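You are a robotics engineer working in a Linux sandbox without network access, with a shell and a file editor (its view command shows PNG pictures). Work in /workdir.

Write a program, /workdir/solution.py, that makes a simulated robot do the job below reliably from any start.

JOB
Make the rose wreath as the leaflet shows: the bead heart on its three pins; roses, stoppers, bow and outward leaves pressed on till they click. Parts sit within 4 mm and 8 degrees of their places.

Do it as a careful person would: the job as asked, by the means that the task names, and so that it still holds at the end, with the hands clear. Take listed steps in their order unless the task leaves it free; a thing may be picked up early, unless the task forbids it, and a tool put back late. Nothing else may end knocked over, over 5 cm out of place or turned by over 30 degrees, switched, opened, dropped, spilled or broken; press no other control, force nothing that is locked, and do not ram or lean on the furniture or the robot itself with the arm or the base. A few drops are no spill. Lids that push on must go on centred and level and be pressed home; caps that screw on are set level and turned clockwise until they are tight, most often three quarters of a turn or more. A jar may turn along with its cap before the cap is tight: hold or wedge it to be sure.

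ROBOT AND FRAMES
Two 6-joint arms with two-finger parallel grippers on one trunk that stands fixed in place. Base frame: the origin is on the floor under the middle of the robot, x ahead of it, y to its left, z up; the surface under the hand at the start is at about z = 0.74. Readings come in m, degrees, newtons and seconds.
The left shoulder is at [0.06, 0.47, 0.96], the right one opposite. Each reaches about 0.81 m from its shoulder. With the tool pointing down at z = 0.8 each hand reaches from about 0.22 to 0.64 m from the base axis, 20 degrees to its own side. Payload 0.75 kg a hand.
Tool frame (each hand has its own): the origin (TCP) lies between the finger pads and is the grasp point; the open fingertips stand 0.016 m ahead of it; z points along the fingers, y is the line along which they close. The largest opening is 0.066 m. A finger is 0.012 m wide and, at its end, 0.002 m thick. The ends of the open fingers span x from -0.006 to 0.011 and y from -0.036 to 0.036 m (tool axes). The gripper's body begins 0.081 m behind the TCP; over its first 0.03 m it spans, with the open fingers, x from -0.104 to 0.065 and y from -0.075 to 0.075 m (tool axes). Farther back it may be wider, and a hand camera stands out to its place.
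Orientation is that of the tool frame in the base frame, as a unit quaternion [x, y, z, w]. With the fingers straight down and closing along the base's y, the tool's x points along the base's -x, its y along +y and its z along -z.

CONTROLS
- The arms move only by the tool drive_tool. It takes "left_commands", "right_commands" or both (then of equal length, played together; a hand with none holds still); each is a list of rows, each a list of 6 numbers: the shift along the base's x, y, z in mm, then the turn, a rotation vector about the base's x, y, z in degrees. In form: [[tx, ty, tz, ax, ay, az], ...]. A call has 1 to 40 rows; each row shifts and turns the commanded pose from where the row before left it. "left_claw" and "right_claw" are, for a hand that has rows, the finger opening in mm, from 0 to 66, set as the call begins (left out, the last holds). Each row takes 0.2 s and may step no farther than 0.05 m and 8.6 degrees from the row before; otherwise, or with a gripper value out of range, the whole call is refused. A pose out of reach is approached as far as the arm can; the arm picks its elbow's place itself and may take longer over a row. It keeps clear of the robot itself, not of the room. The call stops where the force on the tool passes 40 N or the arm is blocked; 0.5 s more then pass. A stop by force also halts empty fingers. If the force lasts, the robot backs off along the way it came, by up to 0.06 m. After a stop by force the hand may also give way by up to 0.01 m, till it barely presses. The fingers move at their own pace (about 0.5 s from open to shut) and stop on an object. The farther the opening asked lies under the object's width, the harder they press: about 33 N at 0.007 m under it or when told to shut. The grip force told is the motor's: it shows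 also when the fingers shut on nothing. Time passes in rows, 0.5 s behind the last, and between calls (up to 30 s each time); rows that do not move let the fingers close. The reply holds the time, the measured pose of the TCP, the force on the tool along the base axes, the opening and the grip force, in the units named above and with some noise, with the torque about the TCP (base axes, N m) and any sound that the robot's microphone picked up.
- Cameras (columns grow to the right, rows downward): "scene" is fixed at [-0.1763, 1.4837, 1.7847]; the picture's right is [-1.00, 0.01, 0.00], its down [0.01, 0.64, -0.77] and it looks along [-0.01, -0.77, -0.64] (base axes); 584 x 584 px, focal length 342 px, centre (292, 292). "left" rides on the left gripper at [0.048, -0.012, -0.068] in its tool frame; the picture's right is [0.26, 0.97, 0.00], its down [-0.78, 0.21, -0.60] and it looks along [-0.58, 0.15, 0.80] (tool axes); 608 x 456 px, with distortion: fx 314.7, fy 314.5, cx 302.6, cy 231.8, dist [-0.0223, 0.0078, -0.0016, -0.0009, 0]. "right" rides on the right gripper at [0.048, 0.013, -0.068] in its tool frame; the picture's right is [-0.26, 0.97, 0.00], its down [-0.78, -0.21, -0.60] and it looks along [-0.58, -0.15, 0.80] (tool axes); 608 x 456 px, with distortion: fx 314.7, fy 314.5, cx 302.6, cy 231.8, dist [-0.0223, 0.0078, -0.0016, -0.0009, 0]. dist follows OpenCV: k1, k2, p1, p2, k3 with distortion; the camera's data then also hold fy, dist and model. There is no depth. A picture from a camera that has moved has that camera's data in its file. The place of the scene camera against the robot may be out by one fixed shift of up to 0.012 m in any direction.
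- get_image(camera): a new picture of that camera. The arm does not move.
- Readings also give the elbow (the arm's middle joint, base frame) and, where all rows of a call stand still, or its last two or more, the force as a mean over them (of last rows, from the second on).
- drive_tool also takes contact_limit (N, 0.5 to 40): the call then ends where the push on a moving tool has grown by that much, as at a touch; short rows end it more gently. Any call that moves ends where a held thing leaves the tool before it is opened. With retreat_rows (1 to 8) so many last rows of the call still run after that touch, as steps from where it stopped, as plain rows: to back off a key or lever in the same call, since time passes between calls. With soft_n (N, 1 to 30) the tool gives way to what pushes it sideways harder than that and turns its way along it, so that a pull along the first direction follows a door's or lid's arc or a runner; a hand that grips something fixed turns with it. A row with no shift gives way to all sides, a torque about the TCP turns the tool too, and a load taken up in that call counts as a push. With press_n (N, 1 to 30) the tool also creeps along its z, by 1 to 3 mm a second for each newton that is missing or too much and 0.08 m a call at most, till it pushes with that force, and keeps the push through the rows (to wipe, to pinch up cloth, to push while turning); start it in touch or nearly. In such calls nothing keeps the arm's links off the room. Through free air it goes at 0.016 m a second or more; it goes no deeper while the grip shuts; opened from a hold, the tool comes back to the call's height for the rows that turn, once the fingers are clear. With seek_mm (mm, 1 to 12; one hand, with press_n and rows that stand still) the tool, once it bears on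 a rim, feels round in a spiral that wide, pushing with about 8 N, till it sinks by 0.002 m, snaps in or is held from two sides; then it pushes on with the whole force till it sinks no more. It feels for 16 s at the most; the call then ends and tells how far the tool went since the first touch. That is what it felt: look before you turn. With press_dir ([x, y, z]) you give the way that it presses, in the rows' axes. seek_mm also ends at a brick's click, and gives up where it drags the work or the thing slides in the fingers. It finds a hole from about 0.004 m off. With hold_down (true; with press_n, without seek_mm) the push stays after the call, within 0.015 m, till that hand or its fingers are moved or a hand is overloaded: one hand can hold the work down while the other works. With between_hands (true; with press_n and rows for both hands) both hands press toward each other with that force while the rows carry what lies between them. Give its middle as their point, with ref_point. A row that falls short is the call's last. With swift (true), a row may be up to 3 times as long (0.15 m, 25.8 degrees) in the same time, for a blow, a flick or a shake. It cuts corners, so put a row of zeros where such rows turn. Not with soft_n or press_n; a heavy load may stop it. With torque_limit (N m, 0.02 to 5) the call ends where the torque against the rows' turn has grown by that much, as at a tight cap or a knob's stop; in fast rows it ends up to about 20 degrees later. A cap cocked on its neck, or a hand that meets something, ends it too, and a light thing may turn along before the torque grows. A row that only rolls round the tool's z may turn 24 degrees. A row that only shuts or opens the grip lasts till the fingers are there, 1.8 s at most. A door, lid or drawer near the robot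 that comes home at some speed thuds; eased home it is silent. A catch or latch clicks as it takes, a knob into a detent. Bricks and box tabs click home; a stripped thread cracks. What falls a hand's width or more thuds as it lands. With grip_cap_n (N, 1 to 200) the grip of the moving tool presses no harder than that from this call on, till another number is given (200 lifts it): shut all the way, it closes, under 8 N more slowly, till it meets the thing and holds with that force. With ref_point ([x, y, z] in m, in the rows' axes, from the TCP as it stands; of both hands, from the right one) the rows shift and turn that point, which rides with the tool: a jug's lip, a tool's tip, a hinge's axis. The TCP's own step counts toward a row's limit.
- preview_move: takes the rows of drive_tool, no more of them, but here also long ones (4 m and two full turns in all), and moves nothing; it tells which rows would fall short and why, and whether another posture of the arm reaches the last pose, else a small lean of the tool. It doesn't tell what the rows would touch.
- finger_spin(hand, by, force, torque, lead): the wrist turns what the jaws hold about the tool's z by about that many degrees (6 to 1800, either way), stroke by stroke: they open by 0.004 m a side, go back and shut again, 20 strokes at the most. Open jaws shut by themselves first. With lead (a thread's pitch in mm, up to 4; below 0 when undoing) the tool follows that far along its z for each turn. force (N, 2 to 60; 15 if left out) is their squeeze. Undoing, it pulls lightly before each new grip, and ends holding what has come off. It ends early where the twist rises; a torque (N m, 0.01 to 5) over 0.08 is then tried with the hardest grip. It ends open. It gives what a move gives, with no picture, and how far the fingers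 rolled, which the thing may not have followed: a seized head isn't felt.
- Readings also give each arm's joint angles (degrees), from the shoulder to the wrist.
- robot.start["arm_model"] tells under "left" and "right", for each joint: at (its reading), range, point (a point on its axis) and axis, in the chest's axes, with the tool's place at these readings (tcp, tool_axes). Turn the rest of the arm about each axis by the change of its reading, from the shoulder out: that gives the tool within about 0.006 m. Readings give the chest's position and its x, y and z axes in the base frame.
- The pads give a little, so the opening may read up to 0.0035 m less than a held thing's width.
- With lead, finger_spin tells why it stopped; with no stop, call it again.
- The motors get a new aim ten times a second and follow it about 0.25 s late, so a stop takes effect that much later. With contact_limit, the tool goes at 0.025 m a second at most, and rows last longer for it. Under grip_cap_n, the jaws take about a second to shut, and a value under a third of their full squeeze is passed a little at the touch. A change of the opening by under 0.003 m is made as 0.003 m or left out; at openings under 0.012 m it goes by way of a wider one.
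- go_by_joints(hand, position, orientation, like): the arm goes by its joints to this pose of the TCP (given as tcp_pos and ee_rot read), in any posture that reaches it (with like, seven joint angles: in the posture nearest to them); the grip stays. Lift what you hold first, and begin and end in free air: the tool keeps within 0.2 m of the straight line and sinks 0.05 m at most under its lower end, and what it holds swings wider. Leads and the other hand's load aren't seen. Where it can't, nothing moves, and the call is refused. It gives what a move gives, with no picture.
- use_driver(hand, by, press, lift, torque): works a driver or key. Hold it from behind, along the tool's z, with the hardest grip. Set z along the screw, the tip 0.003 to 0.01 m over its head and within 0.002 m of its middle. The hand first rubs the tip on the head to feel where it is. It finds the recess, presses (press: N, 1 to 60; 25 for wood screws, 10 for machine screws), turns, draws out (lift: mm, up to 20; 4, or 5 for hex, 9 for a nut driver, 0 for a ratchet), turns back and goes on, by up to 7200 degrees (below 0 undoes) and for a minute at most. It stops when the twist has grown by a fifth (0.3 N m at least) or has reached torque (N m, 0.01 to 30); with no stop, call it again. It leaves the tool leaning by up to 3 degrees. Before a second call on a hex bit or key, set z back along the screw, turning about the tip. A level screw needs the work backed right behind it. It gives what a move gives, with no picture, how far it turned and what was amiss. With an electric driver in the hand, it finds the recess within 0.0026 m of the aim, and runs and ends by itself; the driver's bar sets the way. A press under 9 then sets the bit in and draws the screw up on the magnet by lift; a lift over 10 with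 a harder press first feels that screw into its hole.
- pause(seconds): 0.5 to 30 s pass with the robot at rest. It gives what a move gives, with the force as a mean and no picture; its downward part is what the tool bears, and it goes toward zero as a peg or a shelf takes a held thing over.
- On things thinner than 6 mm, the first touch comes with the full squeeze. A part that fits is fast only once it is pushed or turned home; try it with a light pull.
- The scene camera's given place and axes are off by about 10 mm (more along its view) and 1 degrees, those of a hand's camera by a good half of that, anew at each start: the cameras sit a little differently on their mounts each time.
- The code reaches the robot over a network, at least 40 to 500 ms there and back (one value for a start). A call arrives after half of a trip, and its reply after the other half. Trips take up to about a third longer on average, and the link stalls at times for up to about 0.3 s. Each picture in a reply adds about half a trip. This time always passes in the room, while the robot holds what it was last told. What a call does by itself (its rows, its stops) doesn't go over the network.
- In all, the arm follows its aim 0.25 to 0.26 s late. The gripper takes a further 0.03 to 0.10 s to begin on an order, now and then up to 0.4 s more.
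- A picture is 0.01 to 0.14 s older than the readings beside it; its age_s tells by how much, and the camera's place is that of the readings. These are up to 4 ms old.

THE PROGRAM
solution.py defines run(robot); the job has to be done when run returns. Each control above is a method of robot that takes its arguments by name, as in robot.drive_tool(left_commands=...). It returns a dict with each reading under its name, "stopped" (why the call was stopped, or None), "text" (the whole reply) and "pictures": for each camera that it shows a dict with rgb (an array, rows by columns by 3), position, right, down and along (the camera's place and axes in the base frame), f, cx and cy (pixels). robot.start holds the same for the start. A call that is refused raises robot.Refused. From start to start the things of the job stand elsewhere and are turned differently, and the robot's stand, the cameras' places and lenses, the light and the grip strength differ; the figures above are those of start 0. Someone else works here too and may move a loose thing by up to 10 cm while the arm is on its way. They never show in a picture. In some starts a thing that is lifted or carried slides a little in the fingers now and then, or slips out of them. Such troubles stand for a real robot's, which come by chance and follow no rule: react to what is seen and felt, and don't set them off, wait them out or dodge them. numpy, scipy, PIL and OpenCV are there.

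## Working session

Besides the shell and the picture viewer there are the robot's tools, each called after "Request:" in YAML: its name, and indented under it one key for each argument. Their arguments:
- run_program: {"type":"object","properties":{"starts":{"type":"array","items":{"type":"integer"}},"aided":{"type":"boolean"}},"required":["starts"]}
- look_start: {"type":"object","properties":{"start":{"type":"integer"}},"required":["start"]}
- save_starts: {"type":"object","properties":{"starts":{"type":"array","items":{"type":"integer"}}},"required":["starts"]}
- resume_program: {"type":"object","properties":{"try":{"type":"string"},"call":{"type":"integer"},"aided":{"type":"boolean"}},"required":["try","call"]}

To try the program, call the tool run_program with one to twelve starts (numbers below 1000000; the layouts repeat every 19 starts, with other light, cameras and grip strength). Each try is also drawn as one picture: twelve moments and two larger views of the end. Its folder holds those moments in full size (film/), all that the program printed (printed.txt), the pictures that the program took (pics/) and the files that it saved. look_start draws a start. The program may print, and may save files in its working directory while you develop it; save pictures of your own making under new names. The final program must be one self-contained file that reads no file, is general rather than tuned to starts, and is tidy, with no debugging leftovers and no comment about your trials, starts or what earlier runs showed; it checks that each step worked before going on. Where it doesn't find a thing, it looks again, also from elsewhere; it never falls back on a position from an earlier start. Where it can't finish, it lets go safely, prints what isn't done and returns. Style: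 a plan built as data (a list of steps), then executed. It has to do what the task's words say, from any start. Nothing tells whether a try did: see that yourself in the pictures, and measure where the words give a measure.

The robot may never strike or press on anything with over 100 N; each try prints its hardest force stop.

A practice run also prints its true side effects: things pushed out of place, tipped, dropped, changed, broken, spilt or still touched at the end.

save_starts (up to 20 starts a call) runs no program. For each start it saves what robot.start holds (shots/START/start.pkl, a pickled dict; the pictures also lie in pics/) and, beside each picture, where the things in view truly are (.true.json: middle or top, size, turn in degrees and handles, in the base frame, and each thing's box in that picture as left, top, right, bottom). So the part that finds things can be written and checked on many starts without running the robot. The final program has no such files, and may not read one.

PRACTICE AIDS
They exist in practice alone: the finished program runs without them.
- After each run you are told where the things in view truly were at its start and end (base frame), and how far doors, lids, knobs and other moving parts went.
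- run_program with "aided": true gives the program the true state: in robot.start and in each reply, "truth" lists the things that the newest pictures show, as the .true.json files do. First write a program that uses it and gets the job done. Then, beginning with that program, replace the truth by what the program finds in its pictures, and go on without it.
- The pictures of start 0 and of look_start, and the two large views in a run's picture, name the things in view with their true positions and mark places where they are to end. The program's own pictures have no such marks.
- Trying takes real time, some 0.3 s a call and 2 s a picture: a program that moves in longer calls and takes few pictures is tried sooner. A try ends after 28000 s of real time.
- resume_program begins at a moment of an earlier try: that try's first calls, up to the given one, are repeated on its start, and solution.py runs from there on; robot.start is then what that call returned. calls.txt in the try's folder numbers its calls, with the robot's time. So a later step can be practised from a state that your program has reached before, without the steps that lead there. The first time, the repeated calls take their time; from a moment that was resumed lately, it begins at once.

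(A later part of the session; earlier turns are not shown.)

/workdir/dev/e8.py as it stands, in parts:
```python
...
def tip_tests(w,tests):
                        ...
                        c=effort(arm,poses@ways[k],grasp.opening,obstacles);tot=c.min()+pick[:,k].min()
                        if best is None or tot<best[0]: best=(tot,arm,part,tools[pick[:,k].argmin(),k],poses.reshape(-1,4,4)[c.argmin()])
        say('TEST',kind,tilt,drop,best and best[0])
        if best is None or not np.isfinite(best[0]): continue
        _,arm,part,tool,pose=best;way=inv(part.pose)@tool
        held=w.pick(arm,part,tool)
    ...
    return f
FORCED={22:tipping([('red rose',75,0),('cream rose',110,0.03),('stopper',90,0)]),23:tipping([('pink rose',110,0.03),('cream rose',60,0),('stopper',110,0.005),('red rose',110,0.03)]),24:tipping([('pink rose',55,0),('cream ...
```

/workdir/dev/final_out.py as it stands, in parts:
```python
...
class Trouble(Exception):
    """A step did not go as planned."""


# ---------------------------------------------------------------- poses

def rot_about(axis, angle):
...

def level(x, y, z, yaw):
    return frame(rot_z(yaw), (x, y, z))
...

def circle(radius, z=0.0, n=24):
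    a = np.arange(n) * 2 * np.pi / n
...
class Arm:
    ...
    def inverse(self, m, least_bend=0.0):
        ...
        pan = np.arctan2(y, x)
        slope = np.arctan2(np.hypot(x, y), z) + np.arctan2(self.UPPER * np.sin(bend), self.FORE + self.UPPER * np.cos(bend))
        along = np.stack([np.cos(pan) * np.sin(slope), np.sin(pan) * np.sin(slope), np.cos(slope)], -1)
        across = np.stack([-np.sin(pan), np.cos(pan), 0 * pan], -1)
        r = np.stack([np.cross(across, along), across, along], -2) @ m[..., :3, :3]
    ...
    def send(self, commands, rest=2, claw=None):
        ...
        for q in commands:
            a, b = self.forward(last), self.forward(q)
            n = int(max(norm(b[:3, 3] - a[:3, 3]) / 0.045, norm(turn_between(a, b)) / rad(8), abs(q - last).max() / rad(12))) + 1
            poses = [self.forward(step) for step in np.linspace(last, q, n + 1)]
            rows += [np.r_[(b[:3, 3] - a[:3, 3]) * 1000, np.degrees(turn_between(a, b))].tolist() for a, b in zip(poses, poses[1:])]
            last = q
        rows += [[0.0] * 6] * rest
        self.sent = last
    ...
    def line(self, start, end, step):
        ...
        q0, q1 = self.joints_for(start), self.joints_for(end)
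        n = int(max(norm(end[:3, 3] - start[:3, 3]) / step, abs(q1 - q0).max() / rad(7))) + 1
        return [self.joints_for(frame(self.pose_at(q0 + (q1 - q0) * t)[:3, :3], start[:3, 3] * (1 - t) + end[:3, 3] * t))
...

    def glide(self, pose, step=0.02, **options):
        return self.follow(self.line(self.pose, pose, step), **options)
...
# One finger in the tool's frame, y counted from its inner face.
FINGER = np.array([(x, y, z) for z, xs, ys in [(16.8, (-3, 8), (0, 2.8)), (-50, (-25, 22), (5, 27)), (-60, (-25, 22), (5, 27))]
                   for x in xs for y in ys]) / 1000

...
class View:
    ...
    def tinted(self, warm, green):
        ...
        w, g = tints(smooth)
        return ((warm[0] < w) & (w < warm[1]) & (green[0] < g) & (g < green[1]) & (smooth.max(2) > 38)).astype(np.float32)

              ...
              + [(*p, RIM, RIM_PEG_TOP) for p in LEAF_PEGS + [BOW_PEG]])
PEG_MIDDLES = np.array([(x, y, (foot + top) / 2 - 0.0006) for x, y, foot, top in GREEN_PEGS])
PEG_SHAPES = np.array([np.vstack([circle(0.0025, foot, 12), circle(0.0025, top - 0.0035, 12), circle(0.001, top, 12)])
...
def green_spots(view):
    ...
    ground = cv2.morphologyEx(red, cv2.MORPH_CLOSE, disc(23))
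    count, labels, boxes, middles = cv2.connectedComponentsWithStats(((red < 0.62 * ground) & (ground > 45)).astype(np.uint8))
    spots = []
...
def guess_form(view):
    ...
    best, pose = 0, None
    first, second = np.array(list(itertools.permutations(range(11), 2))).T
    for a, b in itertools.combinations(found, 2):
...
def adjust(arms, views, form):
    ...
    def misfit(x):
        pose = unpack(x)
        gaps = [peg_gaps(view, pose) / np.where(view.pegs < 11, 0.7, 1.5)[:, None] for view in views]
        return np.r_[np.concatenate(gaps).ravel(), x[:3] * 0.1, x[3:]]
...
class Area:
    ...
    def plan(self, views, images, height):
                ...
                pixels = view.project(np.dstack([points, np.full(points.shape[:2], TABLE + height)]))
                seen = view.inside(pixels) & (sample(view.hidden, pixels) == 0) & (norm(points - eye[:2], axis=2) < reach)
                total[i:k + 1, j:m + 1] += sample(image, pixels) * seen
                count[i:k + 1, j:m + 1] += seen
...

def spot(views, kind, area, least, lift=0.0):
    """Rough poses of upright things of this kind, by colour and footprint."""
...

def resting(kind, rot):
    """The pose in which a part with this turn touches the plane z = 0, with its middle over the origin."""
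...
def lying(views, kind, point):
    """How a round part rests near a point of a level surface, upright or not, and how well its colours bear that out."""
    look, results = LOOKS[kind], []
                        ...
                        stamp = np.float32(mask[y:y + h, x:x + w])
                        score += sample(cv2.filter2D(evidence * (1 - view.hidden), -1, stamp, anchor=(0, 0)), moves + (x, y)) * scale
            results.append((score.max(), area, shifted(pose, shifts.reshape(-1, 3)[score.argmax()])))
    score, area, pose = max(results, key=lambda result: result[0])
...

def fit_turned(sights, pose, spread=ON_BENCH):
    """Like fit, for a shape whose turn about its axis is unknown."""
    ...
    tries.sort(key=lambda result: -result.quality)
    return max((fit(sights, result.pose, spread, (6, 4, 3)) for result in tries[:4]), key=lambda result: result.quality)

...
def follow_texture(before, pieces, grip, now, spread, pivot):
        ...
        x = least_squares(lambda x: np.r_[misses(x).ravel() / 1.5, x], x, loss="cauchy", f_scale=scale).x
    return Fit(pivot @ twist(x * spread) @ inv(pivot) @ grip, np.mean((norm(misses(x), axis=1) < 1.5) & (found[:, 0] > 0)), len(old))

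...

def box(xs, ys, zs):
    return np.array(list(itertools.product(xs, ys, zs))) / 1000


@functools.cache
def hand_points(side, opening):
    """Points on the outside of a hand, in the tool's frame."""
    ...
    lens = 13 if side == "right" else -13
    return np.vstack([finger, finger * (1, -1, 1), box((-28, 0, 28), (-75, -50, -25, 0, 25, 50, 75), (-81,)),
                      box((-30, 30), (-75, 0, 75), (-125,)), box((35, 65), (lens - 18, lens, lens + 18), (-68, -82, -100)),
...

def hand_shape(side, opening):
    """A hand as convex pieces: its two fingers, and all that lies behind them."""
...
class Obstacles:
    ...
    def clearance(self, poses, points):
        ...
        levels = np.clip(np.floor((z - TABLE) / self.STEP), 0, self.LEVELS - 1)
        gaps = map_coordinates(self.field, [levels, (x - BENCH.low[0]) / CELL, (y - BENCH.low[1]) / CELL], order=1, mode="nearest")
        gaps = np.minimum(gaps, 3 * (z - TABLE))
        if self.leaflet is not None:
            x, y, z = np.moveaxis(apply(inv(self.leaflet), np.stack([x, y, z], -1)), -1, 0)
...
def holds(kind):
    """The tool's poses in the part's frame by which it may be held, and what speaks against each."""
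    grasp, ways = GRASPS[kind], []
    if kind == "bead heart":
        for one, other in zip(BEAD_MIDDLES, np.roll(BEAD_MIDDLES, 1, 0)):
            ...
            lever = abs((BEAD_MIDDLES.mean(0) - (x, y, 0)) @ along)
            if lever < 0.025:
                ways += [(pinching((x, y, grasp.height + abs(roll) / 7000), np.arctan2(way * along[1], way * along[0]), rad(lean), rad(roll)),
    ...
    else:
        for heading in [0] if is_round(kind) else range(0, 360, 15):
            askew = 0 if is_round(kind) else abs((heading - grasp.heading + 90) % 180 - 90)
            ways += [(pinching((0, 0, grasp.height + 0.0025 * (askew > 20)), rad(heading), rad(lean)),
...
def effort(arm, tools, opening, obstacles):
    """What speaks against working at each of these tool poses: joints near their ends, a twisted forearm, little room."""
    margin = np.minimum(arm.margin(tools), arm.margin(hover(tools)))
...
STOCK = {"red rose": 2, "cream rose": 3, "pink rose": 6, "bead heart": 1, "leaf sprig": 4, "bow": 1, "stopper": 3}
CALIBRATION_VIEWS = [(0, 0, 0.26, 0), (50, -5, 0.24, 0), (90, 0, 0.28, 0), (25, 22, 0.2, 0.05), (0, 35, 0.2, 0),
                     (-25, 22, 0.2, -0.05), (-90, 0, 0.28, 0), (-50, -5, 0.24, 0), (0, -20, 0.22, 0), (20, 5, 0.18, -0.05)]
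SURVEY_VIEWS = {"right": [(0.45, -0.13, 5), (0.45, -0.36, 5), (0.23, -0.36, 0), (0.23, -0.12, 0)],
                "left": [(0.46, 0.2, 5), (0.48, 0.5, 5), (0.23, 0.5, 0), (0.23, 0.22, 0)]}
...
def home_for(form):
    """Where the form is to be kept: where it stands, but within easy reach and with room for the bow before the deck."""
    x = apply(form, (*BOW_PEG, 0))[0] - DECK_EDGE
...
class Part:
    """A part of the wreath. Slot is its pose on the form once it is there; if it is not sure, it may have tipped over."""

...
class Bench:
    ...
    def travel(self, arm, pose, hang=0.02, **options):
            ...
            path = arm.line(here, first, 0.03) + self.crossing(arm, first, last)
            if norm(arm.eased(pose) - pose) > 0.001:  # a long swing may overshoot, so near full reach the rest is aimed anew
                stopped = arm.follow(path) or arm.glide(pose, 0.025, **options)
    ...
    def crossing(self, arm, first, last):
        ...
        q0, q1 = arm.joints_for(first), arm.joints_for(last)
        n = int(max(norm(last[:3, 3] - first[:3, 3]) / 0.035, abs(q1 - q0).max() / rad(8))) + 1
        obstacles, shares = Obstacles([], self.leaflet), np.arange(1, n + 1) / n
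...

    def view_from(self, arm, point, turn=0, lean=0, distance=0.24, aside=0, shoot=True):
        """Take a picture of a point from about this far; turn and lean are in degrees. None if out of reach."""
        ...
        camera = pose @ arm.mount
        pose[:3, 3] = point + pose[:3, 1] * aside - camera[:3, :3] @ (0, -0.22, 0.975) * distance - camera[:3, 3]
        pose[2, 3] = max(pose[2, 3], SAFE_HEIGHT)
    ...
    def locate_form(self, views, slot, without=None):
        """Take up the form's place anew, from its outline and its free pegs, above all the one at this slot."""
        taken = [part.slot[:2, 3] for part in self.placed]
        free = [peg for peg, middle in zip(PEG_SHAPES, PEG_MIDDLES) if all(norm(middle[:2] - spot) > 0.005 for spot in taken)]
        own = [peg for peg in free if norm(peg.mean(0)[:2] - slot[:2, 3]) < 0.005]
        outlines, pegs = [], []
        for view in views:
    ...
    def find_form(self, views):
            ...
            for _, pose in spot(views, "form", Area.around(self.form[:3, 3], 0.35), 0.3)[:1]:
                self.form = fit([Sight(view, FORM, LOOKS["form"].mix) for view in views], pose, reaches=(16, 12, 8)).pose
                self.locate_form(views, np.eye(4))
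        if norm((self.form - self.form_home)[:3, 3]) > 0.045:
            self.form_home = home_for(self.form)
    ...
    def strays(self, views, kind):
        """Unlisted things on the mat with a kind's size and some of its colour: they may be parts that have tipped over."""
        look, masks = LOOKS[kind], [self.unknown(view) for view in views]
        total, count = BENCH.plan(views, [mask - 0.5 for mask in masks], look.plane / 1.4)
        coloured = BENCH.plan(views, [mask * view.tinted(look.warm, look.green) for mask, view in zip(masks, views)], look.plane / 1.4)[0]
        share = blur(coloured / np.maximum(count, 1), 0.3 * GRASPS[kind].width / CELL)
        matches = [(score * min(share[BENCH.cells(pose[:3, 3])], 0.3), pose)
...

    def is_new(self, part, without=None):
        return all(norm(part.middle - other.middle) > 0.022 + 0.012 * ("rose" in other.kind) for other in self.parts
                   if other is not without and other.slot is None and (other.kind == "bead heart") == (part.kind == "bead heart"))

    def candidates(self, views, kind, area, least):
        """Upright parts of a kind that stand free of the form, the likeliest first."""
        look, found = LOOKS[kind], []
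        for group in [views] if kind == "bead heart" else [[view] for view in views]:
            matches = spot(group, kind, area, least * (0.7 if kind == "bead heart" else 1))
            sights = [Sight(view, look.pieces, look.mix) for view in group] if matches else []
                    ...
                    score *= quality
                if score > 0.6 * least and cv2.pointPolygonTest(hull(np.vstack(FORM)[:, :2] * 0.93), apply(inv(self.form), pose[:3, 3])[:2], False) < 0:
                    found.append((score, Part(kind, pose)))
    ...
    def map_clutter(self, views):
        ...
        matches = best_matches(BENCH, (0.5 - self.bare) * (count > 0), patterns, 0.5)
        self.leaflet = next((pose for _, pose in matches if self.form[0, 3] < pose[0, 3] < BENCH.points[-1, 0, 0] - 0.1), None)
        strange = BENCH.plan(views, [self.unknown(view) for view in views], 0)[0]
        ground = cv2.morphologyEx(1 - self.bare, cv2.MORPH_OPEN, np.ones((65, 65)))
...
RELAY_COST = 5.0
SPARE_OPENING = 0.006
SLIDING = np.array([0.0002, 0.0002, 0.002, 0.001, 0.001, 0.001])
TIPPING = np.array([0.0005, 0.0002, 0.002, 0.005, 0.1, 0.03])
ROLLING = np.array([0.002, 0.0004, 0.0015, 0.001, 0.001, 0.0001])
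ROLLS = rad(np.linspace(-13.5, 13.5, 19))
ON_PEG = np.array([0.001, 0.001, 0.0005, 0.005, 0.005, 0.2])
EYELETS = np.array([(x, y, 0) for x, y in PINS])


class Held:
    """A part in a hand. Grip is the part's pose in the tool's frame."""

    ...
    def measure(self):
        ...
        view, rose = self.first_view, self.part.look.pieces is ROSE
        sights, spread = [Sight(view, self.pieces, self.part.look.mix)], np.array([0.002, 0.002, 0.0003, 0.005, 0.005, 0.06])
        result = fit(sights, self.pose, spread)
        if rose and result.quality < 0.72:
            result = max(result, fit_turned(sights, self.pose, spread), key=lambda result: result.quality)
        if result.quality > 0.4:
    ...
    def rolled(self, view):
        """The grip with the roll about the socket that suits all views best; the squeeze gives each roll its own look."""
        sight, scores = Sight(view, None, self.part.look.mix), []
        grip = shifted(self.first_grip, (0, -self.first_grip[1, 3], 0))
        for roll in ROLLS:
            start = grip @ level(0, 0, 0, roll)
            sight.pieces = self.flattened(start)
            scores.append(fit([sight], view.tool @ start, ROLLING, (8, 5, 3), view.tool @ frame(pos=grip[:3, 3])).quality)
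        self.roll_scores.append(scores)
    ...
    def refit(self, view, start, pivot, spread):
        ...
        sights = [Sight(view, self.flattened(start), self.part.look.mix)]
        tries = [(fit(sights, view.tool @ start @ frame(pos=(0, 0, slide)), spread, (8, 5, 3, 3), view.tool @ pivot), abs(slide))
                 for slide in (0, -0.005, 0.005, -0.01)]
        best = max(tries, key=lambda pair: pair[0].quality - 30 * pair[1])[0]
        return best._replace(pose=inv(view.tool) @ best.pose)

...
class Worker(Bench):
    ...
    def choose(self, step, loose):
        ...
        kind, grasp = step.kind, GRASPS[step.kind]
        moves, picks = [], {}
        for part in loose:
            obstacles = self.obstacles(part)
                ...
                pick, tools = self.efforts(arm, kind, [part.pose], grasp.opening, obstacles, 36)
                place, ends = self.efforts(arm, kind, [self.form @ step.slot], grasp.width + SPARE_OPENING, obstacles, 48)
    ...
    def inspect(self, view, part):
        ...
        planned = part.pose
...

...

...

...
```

```bash
cd /workdir && cp -r src /tmp/src_019b && cat > /tmp/e.py <<'E'
import sys;sys.path.insert(0,'/tmp')
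from ed import *
B,C,D,F,G,H,J,P=['src/%s.py'%n for n in 'b_arm c_view d_calib f_find g_room h_bench j_job p_plan'.split()]
sub(B,'''        slope = np.arctan2(np.hypot(x, y), z) + np.arctan2(self.UPPER * np.sin(bend), self.FORE + self.UPPER * np.cos(bend))
''','''        slope = np.arctan2(np.hypot(x, y), z)
        slope = slope + np.arctan2(self.UPPER * np.sin(bend), self.FORE + self.UPPER * np.cos(bend))
''')
between(B,'            a, b = self.forward(last), self.forward(q)','            last = q\n','''            a, b = self.forward(last), self.forward(q)
            n = max(distance(a, b) / 0.045, norm(turn_between(a, b)) / rad(8), abs(q - last).max() / rad(12))
            poses = self.forward(np.linspace(last, q, int(n) + 2))
            for a, b in zip(poses, poses[1:]):
                rows.append(np.r_[(b - a)[:3, 3] * 1000, np.degrees(turn_between(a, b))].tolist())
''')
between(B,'        n = int(max(norm(end[:3, 3] - start[:3, 3]) / step','    def glide','''        n = int(max(distance(start, end) / step, abs(q1 - q0).max() / rad(7))) + 1
        poses = self.pose_at(np.linspace(q0, q1, n + 1))
        poses[:, :3, 3] = np.linspace(start[:3, 3], end[:3, 3], n + 1)
        return list(self.joints_for(poses[1:]))

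''')
sub('src/a_base.py','''def level(x, y, z, yaw):''','''def distance(a, b):
    return norm(a[:3, 3] - b[:3, 3])


def level(x, y, z, yaw):''')
sub(C,'''FINGER = np.array([(x, y, z) for z, xs, ys in [(16.8, (-3, 8), (0, 2.8)), (-50, (-25, 22), (5, 27)), (-60, (-25, 22), (5, 27))]
                   for x in xs for y in ys]) / 1000''','''FINGER = np.vstack([box((-3, 8), (0, 2.8), (16.8,)), box((-25, 22), (5, 27), (-50,)), box((-25, 22), (5, 27), (-60,))])''')
sub(G,'''def box(xs, ys, zs):
    return np.array(list(itertools.product(xs, ys, zs))) / 1000


''','')
sub('src/a_base.py','''def circle(radius''','''def box(xs, ys, zs):
    """The points of a grid, from millimetres."""
    return np.array(list(itertools.product(xs, ys, zs))) / 1000


def circle(radius''')
sub(C,'''        return ((warm[0] < w) & (w < warm[1]) & (green[0] < g) & (g < green[1]) & (smooth.max(2) > 38)).astype(np.float32)''',
'''        return np.float32((warm[0] < w) & (w < warm[1]) & (green[0] < g) & (g < green[1]) & (smooth.max(2) > 38))''')
sub(D,'''cv2.connectedComponentsWithStats(((red < 0.62 * ground) & (ground > 45)).astype(np.uint8))''','''cv2.connectedComponentsWithStats(np.uint8((red < 0.62 * ground) & (ground > 45)))''')
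sub(D,'''        gaps = [peg_gaps(view, pose) / np.where(view.pegs < 11, 0.7, 1.5)[:, None] for view in views]''','''        gaps = [peg_gaps(view, pose) / np.where(view.pegs < PAD_PEGS, 0.7, 1.5)[:, None] for view in views]''')
sub(D,'itertools.permutations(range(11), 2)','itertools.permutations(range(PAD_PEGS), 2)')
sub(D,'''PEG_MIDDLES =''','''PAD_PEGS = len(RED_PEGS + CREAM_PEGS + PINK_PEGS)
PEG_MIDDLES =''')
sub(F,'''                seen = view.inside(pixels) & (sample(view.hidden, pixels) == 0) & (norm(points - eye[:2], axis=2) < reach)
''','''                near = norm(points - eye[:2], axis=2) < reach
                seen = near & view.inside(pixels) & (sample(view.hidden, pixels) == 0)
''')
between(F,'def spot(views','def resting','''def spot(views, kind, area, least):
    """Rough poses of upright things of this kind, by colour and footprint."""
    look = LOOKS[kind]
    total, count = area.plan(views, [view.tinted(look.warm, look.green) - 0.5 for view in views], look.plane)
    return best_matches(area, total / np.maximum(count, 1), stencils(kind), least)


''')
sub(F,'''"""How a round part rests near a point of a level surface, upright or not, and how well its colours bear that out."""''','''"""How a round part rests near a point of the bench, upright or not, and how well its colours bear that out."""''')
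sub(F,'''                        score += sample(cv2.filter2D(evidence * (1 - view.hidden), -1, stamp, anchor=(0, 0)), moves + (x, y)) * scale
''','''                        sums = cv2.filter2D(evidence * (1 - view.hidden), -1, stamp, anchor=(0, 0))
                        score += sample(sums, moves + (x, y)) * scale
''')
sub(F,'''    return Fit(pivot @ twist(x * spread) @ inv(pivot) @ grip, np.mean((norm(misses(x), axis=1) < 1.5) & (found[:, 0] > 0)), len(old))''',
'''    agreeing = (norm(misses(x), axis=1) < 1.5) & (found[:, 0] > 0)
    return Fit(pivot @ twist(x * spread) @ inv(pivot) @ grip, agreeing.mean(), len(old))''')
between(G,'    return np.vstack([finger, finger * (1, -1, 1)','def hand_shape','''    body = [box((-28, 0, 28), range(-75, 76, 25), (-81,)), box((-30, 30), (-75, 0, 75), (-125,))]
    camera = box((35, 65), (lens - 18, lens, lens + 18), (-68, -82, -100))
    back = [box((-104, -80, -55), (-30, 0, 30), (-92,)), box((-104,), (-30, 0, 30), (-100, -110, -122, -135, -150))]
    return np.vstack([finger, finger * (1, -1, 1), *body, camera, *back])


''')
sub(G,'''        gaps = map_coordinates(self.field, [levels, (x - BENCH.low[0]) / CELL, (y - BENCH.low[1]) / CELL], order=1, mode="nearest")
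        gaps = np.minimum(gaps, 3 * (z - TABLE))
''','''        cells = [levels, (x - BENCH.low[0]) / CELL, (y - BENCH.low[1]) / CELL]
        gaps = np.minimum(map_coordinates(self.field, cells, order=1, mode="nearest"), 3 * (z - TABLE))
''')
between(G,'            if lever < 0.025:','    else:\n        for heading','''            for way, lean, roll in itertools.product((1, -1), (-10, 0, 10, 20), (-14, -7, 0, 7, 14)):
                if lever < 0.025:
                    point, heading = (x, y, grasp.height + abs(roll) / 7000), np.arctan2(*way * along[1::-1])
                    ways.append((pinching(point, heading, rad(lean), rad(roll)),
                                 (lever / 0.015) ** 2 + (lean / 15) ** 2 + (roll / 10) ** 2))
''')
sub(G,'''    """The tool's poses in the part's frame by which it may be held, and what speaks against each."""''','''    """The tool's poses in the part's frame by which it may be held, and what speaks against each.

    The bead heart is pinched between two beads that lie abreast of its centre of mass, so that it hangs level."""''')
sub(G,'''"""What speaks against working at each of these tool poses: joints near their ends, a twisted forearm, little room."""''','''"""What speaks against each of these tool poses: joints near their ends, a twisted forearm, little room."""''')
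between(H,'CALIBRATION_VIEWS =','SURVEY_VIEWS =','''CALIBRATION_VIEWS = [  # turn, lean, range and sideways offset
    (0, 0, 0.26, 0), (50, -5, 0.24, 0), (90, 0, 0.28, 0), (25, 22, 0.2, 0.05), (0, 35, 0.2, 0),
    (-25, 22, 0.2, -0.05), (-90, 0, 0.28, 0), (-50, -5, 0.24, 0), (0, -20, 0.22, 0), (20, 5, 0.18, -0.05)]
''')
sub(H,'''"""Where the form is to be kept: where it stands, but within easy reach and with room for the bow before the deck."""''','''"""Where the form is to be kept: where it stands, but in easy reach and with room for the bow before the deck."""''')
sub(H,'''"""A part of the wreath. Slot is its pose on the form once it is there; if it is not sure, it may have tipped over."""''','''"""A part of the wreath. Slot is its pose on the form once it is there. If not sure, it may have tipped over."""''')
sub(H,'''> 0.001:  # a long swing may overshoot, so near full reach the rest is aimed anew''','''> 0.001:  # a long swing may overshoot: near full reach, aim the rest anew''')
sub(H,'''        taken = [part.slot[:2, 3] for part in self.placed]
        free = [peg for peg, middle in zip(PEG_SHAPES, PEG_MIDDLES) if all(norm(middle[:2] - spot) > 0.005 for spot in taken)]
        own = [peg for peg in free if norm(peg.mean(0)[:2] - slot[:2, 3]) < 0.005]
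''','''        def stands_at(peg, pose):
            return norm(peg.mean(0)[:2] - pose[:2, 3]) < 0.005

        free = [peg for peg in PEG_SHAPES if not any(stands_at(peg, part.slot) for part in self.placed)]
        own = [peg for peg in free if stands_at(peg, slot)]
''')
sub(H,'''                self.form = fit([Sight(view, FORM, LOOKS["form"].mix) for view in views], pose, reaches=(16, 12, 8)).pose
''','''                outlines = [Sight(view, FORM, LOOKS["form"].mix) for view in views]
                self.form = fit(outlines, pose, reaches=(16, 12, 8)).pose
''')
sub(H,'''        if norm((self.form - self.form_home)[:3, 3]) > 0.045:''','''        if distance(self.form, self.form_home) > 0.045:''')
sub(H,'''"""Unlisted things on the mat with a kind's size and some of its colour: they may be parts that have tipped over."""''','''"""Unlisted things with a kind's size and some of its colour: they may be parts that have tipped over."""''')
sub(H,'''        coloured = BENCH.plan(views, [mask * view.tinted(look.warm, look.green) for mask, view in zip(masks, views)], look.plane / 1.4)[0]
''','''        masks = [mask * view.tinted(look.warm, look.green) for mask, view in zip(masks, views)]
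        coloured = BENCH.plan(views, masks, look.plane / 1.4)[0]
''')
between(H,'    def is_new','    def candidates','''    def is_new(self, part, without=None):
        """Whether no listed loose part is at this place already. Others may lie inside the bead heart."""
        rivals = [other for other in self.others(without)
                  if other.slot is None and (other.kind == "bead heart") == (part.kind == "bead heart")]
        return all(norm(part.middle - other.middle) > (0.034 if "rose" in other.kind else 0.022) for other in rivals)

''')
sub(H,'''        look, found = LOOKS[kind], []
''','''        look, found = LOOKS[kind], []
        form = hull(apply(self.form, np.vstack(FORM) * 0.93)[:, :2])
''')
sub(H,'''cv2.pointPolygonTest(hull(np.vstack(FORM)[:, :2] * 0.93), apply(inv(self.form), pose[:3, 3])[:2], False) < 0:''','''cv2.pointPolygonTest(form, pose[:2, 3].tolist(), False) < 0:''')
sub(H,'''        self.leaflet = next((pose for _, pose in matches if self.form[0, 3] < pose[0, 3] < BENCH.points[-1, 0, 0] - 0.1), None)
''','''        farthest = BENCH.points[-1, 0, 0] - 0.1
        self.leaflet = next((pose for _, pose in matches if self.form[0, 3] < pose[0, 3] < farthest), None)
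''')
sub(H,'''        n = int(max(norm(last[:3, 3] - first[:3, 3]) / 0.035,''','''        n = int(max(distance(first, last) / 0.035,''')
sub(H,'lean=0, distance=0.24, aside=0','lean=0, far=0.24, aside=0')
sub(H,'(0, -0.22, 0.975) * distance','(0, -0.22, 0.975) * far')
sub(J,'''        sights, spread = [Sight(view, self.pieces, self.part.look.mix)], np.array([0.002, 0.002, 0.0003, 0.005, 0.005, 0.06])
        result = fit(sights, self.pose, spread)
''','''        sights = [Sight(view, self.pieces, self.part.look.mix)]
        result = fit(sights, self.pose, SHUTTING)
''')
sub(J,'fit_turned(sights, self.pose, spread)','fit_turned(sights, self.pose, SHUTTING)')
sub(J,'''SLIDING =''','''EYELETS = np.array([(x, y, 0) for x, y in PINS])

# How far a part is likely to be off, along and about three axes, after each of these things.
SHUTTING = np.array([0.002, 0.002, 0.0003, 0.005, 0.005, 0.06])
SLIDING =''')
sub(J,'''ROLLS = rad(np.linspace(-13.5, 13.5, 19))
ON_PEG = np.array([0.001, 0.001, 0.0005, 0.005, 0.005, 0.2])
EYELETS = np.array([(x, y, 0) for x, y in PINS])
''','''CARRYING = np.array([0.003, 0.003, 0.003, 0.04, 0.04, 0.03])
PRESSING = np.array([0.001, 0.001, 0.0005, 0.005, 0.005, 0.2])
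''')
sub(J,'SPARE_OPENING = 0.006\n','SPARE_OPENING = 0.006\nROLLS = rad(np.linspace(-13.5, 13.5, 19))\n')
sub(J,'seat, ON_PEG)','seat, PRESSING)')
sub(J,'''"""The grip with the roll about the socket that suits all views best; the squeeze gives each roll its own look."""''','''"""The grip with the roll about the socket that suits all views best; each roll is squeezed differently."""''')
sub(J,'''        grip = shifted(self.first_grip, (0, -self.first_grip[1, 3], 0))
''','''        grip = shifted(self.first_grip, (0, -self.first_grip[1, 3], 0))
        pivot = view.tool @ frame(pos=grip[:3, 3])
''')
sub(J,'ROLLING, (8, 5, 3), view.tool @ frame(pos=grip[:3, 3])).quality)','ROLLING, (8, 5, 3), pivot).quality)')
between(J,'        tries = [(fit(sights, view.tool @ start @ frame','        return best._replace','''        tries = {slide: fit(sights, view.tool @ start @ level(0, 0, slide, 0), spread, (8, 5, 3, 3), view.tool @ pivot)
                 for slide in (0, -0.005, 0.005, -0.01)}
        best = tries[max(tries, key=lambda slide: tries[slide].quality - 30 * abs(slide))]
''')
sub(J,'''        moves, picks = [], {}
''','''        moves, picks, seat = [], {}, self.form @ step.slot
''')
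sub(J,'[self.form @ step.slot], grasp.width','[seat], grasp.width')
sub(J,'''        near = [] if look.pieces is BEADS else self.candidates([view], part.kind, Area.around(part.pose[:3, 3], 0.06), 0.45)
''','''        area = Area.around(part.pose[:3, 3], 0.06)
        near = [] if look.pieces is BEADS else self.candidates([view], part.kind, area, 0.45)
''')
sub(J,'''"""Take an upright part. Returns None if it stands so far from where it was that the plan has to be made anew."""''','''"""Take an upright part. Returns None if it stands so far from where it was that a new plan is needed."""''')
sub(J,'''        ways = inv(pose) @ [pinching(point, axis + rad(side), rad(lean)) for side in (90, -90) for lean in range(-54, 55, 6)]
''','''        ways = inv(pose) @ [pinching(point, axis + rad(side), rad(lean))
                            for side in (90, -90) for lean in range(-54, 55, 6)]
''')
sub(J,'''            puts = [spots[:, None] @ resting(part.kind, rot_x(angle)) @ ways for angle in (max(tilt - rad(100), 0), tilt)]
            efforts = {arm: [self.effort(arm, tools, part.grasp.opening, obstacles) for tools in (takes, *puts)] for arm in self.arms}
''','''            puts = [spots[:, None] @ resting(part.kind, rot_x(end)) @ ways for end in (max(tilt - rad(100), 0), tilt)]
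            efforts = {arm: [self.effort(arm, tools, part.grasp.opening, obstacles) for tools in (takes, *puts)]
                       for arm in self.arms}
''')
between(J,'            return min(sample(room, pixel)[0], 50)','    def press_on','''            aside = norm((pose - seat)[:2, 3]) / height
            return min(sample(room, pixel)[0], 50) - 30 * aside - 1e4 * held.under_deck(pose)

        shifts = height * np.array(list(itertools.product(np.linspace(-0.6, 0.6, 9), np.linspace(-0.6, 0.6, 9), [1])))
        return max((arm.eased(shifted(seat, shift) @ inv(held.grip), 26) @ held.grip for shift in shifts), key=merit)

''')
sub(J,'''            views = [self.carry(held, self.lookout(held, self.form @ slot, step.peg + height)) for height in (0.1, 0.038)]''','''            views = [self.carry(held, self.lookout(held, self.form @ slot, step.peg + gap)) for gap in (0.1, 0.038)]''')
between(J,'        view.hide(cv2.dilate(view.cover(hand_shape','        grip = inv(held.arm.pose) @ result.pose','''        hand = hand_shape(held.arm.side, held.arm.read("grip_width"))
        view.hide(cv2.dilate(view.cover(hand, held.arm.pose), disc(9)))
        sights, pivot = [Sight(view, BEADS, (0, 0.5, 0.5))], held.pose @ inv(held.first_grip) @ frame(pos=PINCH)
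        result = fit(sights, held.pose, CARRYING, pivot=pivot)
        if result.quality < 0.5:
            starts = [pivot @ twist((0, 0, 0, *rad(turn))) @ inv(pivot) @ held.pose
                      for turn in itertools.product((0, 8, -8), (0, 10, -10), (0, 4, -4))]
            result = best_fit(fit(sights, start, CARRYING, pivot=pivot) for start in starts)
''')
sub(J,'''            result = max(result, fit_turned(sights, self.pose, SHUTTING), key=lambda result: result.quality)''','''            result = best_fit([result, fit_turned(sights, self.pose, SHUTTING)])''')
sub(F,'''    return max((fit(sights, result.pose, spread, (6, 4, 3)) for result in tries[:4]), key=lambda result: result.quality)''','''    return best_fit(fit(sights, result.pose, spread, (6, 4, 3)) for result in tries[:4])''')
sub(F,'''def fit_turned''','''def best_fit(results):
    return max(results, key=lambda result: result.quality)


def fit_turned''')
sub(J,'''        self.view_from(helper, apply(self.form, (0.01, 0.03 * np.sign(arm.shoulder[1]), 0.03)), lean=8, distance=0.29, shoot=False)
''','''        watched = apply(self.form, (0.01, 0.03 * np.sign(arm.shoulder[1]), 0.03))
        self.view_from(helper, watched, lean=8, far=0.29, shoot=False)
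''')
sub(J,'norm((part.slot - step.slot)[:3, 3]) < 0.001','distance(part.slot, step.slot) < 0.001')
sub(J,'except (Trouble, ValueError, cv2.error) as trouble:','except FAULTS as trouble:')
sub('src/a_base.py','''    """A step did not go as planned."""
''','''    """A step did not go as planned."""


FAULTS = (Trouble, ValueError, cv2.error)  # the last two come of a picture that shows nothing of what is fitted to it
''')
sub(P,'except Trouble as trouble:','except FAULTS as trouble:')
sub(P,'''    return [Step(kind, level(x, y, seat, rad(yaw)), top - seat) for (x, y), yaw in zip(places, yaws or [0] * len(places))]''',
'''    """The steps for parts of a kind: where on the form they go, at what height, and on pegs that end at what height."""
    return [Step(kind, level(x, y, seat, rad(yaw)), top - seat) for (x, y), yaw in zip(places, yaws)]''')
sub(P,'yaws=None','yaws=itertools.repeat(0)')
s=open('dev/e8.py').read()
s=s.replace("_,arm,part,tool,pose=best;way=inv(part.pose)@tool","_,arm,part,tool,pose,way=best").replace("poses.reshape(-1,4,4)[c.argmin()])","poses.reshape(-1,4,4)[c.argmin()],ways[k])")
s=s[:s.index('FORCED={')]+"FORCED={41:tipping([('stopper',90,0),('pink rose',110,0.03),('stopper',90,0)]),44:tipping([('stopper',90,0),('cream rose',65,0),('red rose',110,0.03)])}\n"
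open('dev/e8.py','w').write(s)
E
python3 /tmp/e.py && python3 dev/final.py && awk 'length>120 {print FNR": "$0}' dev/final_out.py; grep -n "distance" dev/final_out.py | cut -c1-150; grep -n "lift\b" dev/final_out.py | cut -c1-140
```

```text
1642:         result = fit([Sight(view, part.look.pieces, part.look.mix, self.cover(view, self.others(part)))], seat, PRESSING)
57:def distance(a, b):
203:            n = max(distance(a, b) / 0.045, norm(turn_between(a, b)) / rad(8), abs(q - last).max() / rad(12))
238:        n = int(max(distance(start, end) / step, abs(q1 - q0).max() / rad(7))) + 1
860:    """Upright posts and the leaning leaflet. For each level it holds the distance to the nearest post."""
874:        """For each pose, the least distance of these points of it from any obstacle."""
1024:        n = int(max(distance(first, last) / 0.035, abs(q1 - q0).max() / rad(8))) + 1
1138:        if distance(self.form, self.form_home) > 0.045:
1165:        away = cv2.distanceTransform(1 - mat, cv2.DIST_L2, 5) * CELL
1594:        room = cv2.distanceTransform(np.pad(1 - covered, 1), cv2.DIST_L2, 3)
1795:            if any(distance(part.slot, step.slot) < 0.001 for part in self.placed):
1769:        """Put back what is held, open the fingers and lift them."""
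```

```bash
cd /workdir && cat > /tmp/e.py <<'E'
import sys;sys.path.insert(0,'/tmp')
from ed import *
sub('src/j_job.py','''        result = fit([Sight(view, part.look.pieces, part.look.mix, self.cover(view, self.others(part)))], seat, PRESSING)
''','''        view.hide(self.cover(view, self.others(part)))
        result = fit([Sight(view, part.look.pieces, part.look.mix)], seat, PRESSING)
''')
E
python3 /tmp/e.py; python3 dev/build.py dev/rec.py dev/e8.py; cat /tmp/src_019b/[a-y]_*.py > /tmp/oldcore.py; cat > /tmp/a.py <<'E'
import sys;sys.path.insert(0,'/workdir/dev');sys.path.insert(0,'/tmp')
from lg import *
import oldcore as O, core as N
log,arms=load('019_start20');st=log[0][2]
class R:
    start=st;Refused=KeyError
    def drive_tool(s,**kw): s.kw=kw;return dict(st,stopped=None)
out=[]
for M in(O,N):
    r=R();a=M.Arm(r,'left');a.set_errors(np.linspace(-1,1,18)*M.ERROR_SPREAD);a.glide(M.tool_pose((0.4,0.3,0.85),0.5,0.2),claw=0.03);out.append(np.array(r.kw['left_commands']))
    out.append(M.holds('bead heart')[0]);out.append(np.sort(M.hand_points('left',0.03),0));out.append(M.FINGER);out.append(np.array([s.slot for s in M.PLAN]))
print([(a.shape==b.shape and abs(a-b).max()) for a,b in zip(out[:5],out[5:])])
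V,arms,form=views_of('019_start20',("survey",));V=V[:8];b=Worker(Fake(st));b.form=b.form_home=form;b.find_form(V);b.take_stock(V);b.map_clutter(V)
print({k:[(p.pose[:2,3]*1e3).round().astype(int).tolist() for p in b.parts if p.kind==k] for k in STOCK},b.leaflet[:2,3],len(b.clutter))
print(b.strays(V,'stopper'))
for v in views_of('019_start20',('hover',))[0][::4]:
    p=Part(v.note['kind'],v.note['pose']);b.parts=[p];b.inspect(v,p)
for v in views_of('019_start20',('shut',))[0][9::2]:
    v.arm.reply=dict(v.arm.reply);s=v.arm.side;T=v.arm.forward(v.joints);v.arm.reply.update({s+'_tcp_pos':T[:3,3],s+'_ee_rot':Rotation.from_matrix(T[:3,:3]).as_quat(),s+'_grip_width':v.opening})
    p=Part(v.note['kind'],v.note['pose']);h=Held(v.arm,p,v);h.measure();h.check(v);b.lookout(h,form@PLAN[-3].slot,0.05)
E
python3 /tmp/a.py | cut -c1-900; grep -m1 ^survey runs/019_start20/out.txt
```

```text
[np.float64(4.440892098500626e-13), np.float64(0.0), np.float64(0.0), np.float64(0.0), np.float64(0.0)]
   form [0.07, -0.3] 0.02 q 0.91 867
   strays pink rose [(np.float32(0.267), [336.0, -258.0])]
{'red rose': [[538, -474], [598, -194]], 'cream rose': [[542, -382], [336, -340], [234, -254]], 'pink rose': [[246, -450], [470, -426], [500, -306], [250, -378], [424, -274], [336, -258]], 'bead heart': [[360, 331]], 'leaf sprig': [[263, 107], [694, 440], [572, 308], [236, 220]], 'bow': [[274, -140]], 'stopper': [[502, 248], [622, 94], [618, 42]]} [ 0.672 -0.012] 334
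   strays stopper [(np.float32(0.0), [458.0, -612.0]), (np.float32(0.0), [686.0, 190.0]), (np.float32(0.0), [176.0, -388.0])]
[]
   inspect [3.66, 0.21] 0.9 179
   inspect [-1.39, 2.07] 0.93 175
   inspect [0.94, -1.77] 0.88 180
   inspect [-0.19, 0.26] 0.91 278
   inspect [1.83, 1.93] 0.85 56
   inspect [-0.34, -0.04] 0.93 148
   shut [-1.39, 0.7, 0.02] [-0.15, -0.09, 0.0] 0.86 w 43.0 g 0.0 grip [2.07, 0.03, 34.91]
   held [0.0, 0.0, 0.0] [-0.0, -0.0, 0.0] q 1.0 1.0 73 w 43.0
   shut [-0.02, 0.22, -0.21] [0.0, -0.17, -0.11] 0.84 w 43.2 g 0.0 grip [2.21, 0.13, 36.53]
   held [-0.0, 0.0, 0.0] [-0.0, -0.0, -0.0] q 1.0 1.0 90 w 43.2
   shut [-0.31, -0.11, 0.0] [-0.0, 0.0, 0.05] 0.93 w 16.6 g 0.0 grip [0.88, 0.15, 24.02]
   held [-0.0, -0.0, 0.0] [0.0, 0.0, -0.0] q 0.93 0.93 34 w 16.6
   shut [-0.27, -1.26, -0.18] [0.0, -0.02, -0.27] 0.83 w 16.6 g 0.0 grip [9.03, 0.15, 22.72]
   held [0.06, 0.0, -0.15] [-0.0, -0.0, 0.0] q 0.83 0.87 42 w 16.6
   shut [0.14, -2.11, -0.03] [0.01, 0.01, -0.02] 0.92 w 16.6 g 0.0 grip [2.25, 0.15, 22.65]
   held [0.02, 0.01, -0.06] [-0.0, -0.0, 0.0] q 0.92 0.92 27 w 16.6
   shut [0.18, -0.99, 0.02] [-0.01, -0.01, -2.27] 0.51 w 10.9 g 0.0 grip [-1.62, -2.35, 23.8]
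   held [0.05, 2.34, 1.61] [-0.82, -0.01, 4.57] q 0.54 0.57 17 w 10.9
   shut [1.0, 1.51, 0.04] [0.0, -0.0, 1.7] 0.87 w 10.6 g 0.0 grip [5.34, 0.51, 21.47]
   held [-0.05, -0.39, 0.27] [-0.42, -0.0, -1.42] q 0.84 0.85 25 w 10.6
   shut [-0.38, 0.9, -0.13] [0.04, -0.03, 1.57] 0.62 w 11.0 g 0.0 grip [0.51, 0.43, 28.98]
   held [-0.06, -0.63, -1.9] [0.03, -0.02, -1.72] q 0.79 0.83 89 w 11.0
survey {'red rose': [[538, -474], [598, -194]], 'cream rose': [[542, -382], [336, -340], [234, -254]], 'pink rose': [[246, -450], [470, -426], [500, -306], [250, -378], [424, -274], [336, -258, '?']], 'bead heart': [[360, 331]], 'leaf sprig': [[263, 107], [694, 440], [572, 308], [236, 220]], 'bow': [[274, -140]], 'stopper': [[502, 248], [622, 94], [618, 42]]} [0.67, -0.01] 334
```

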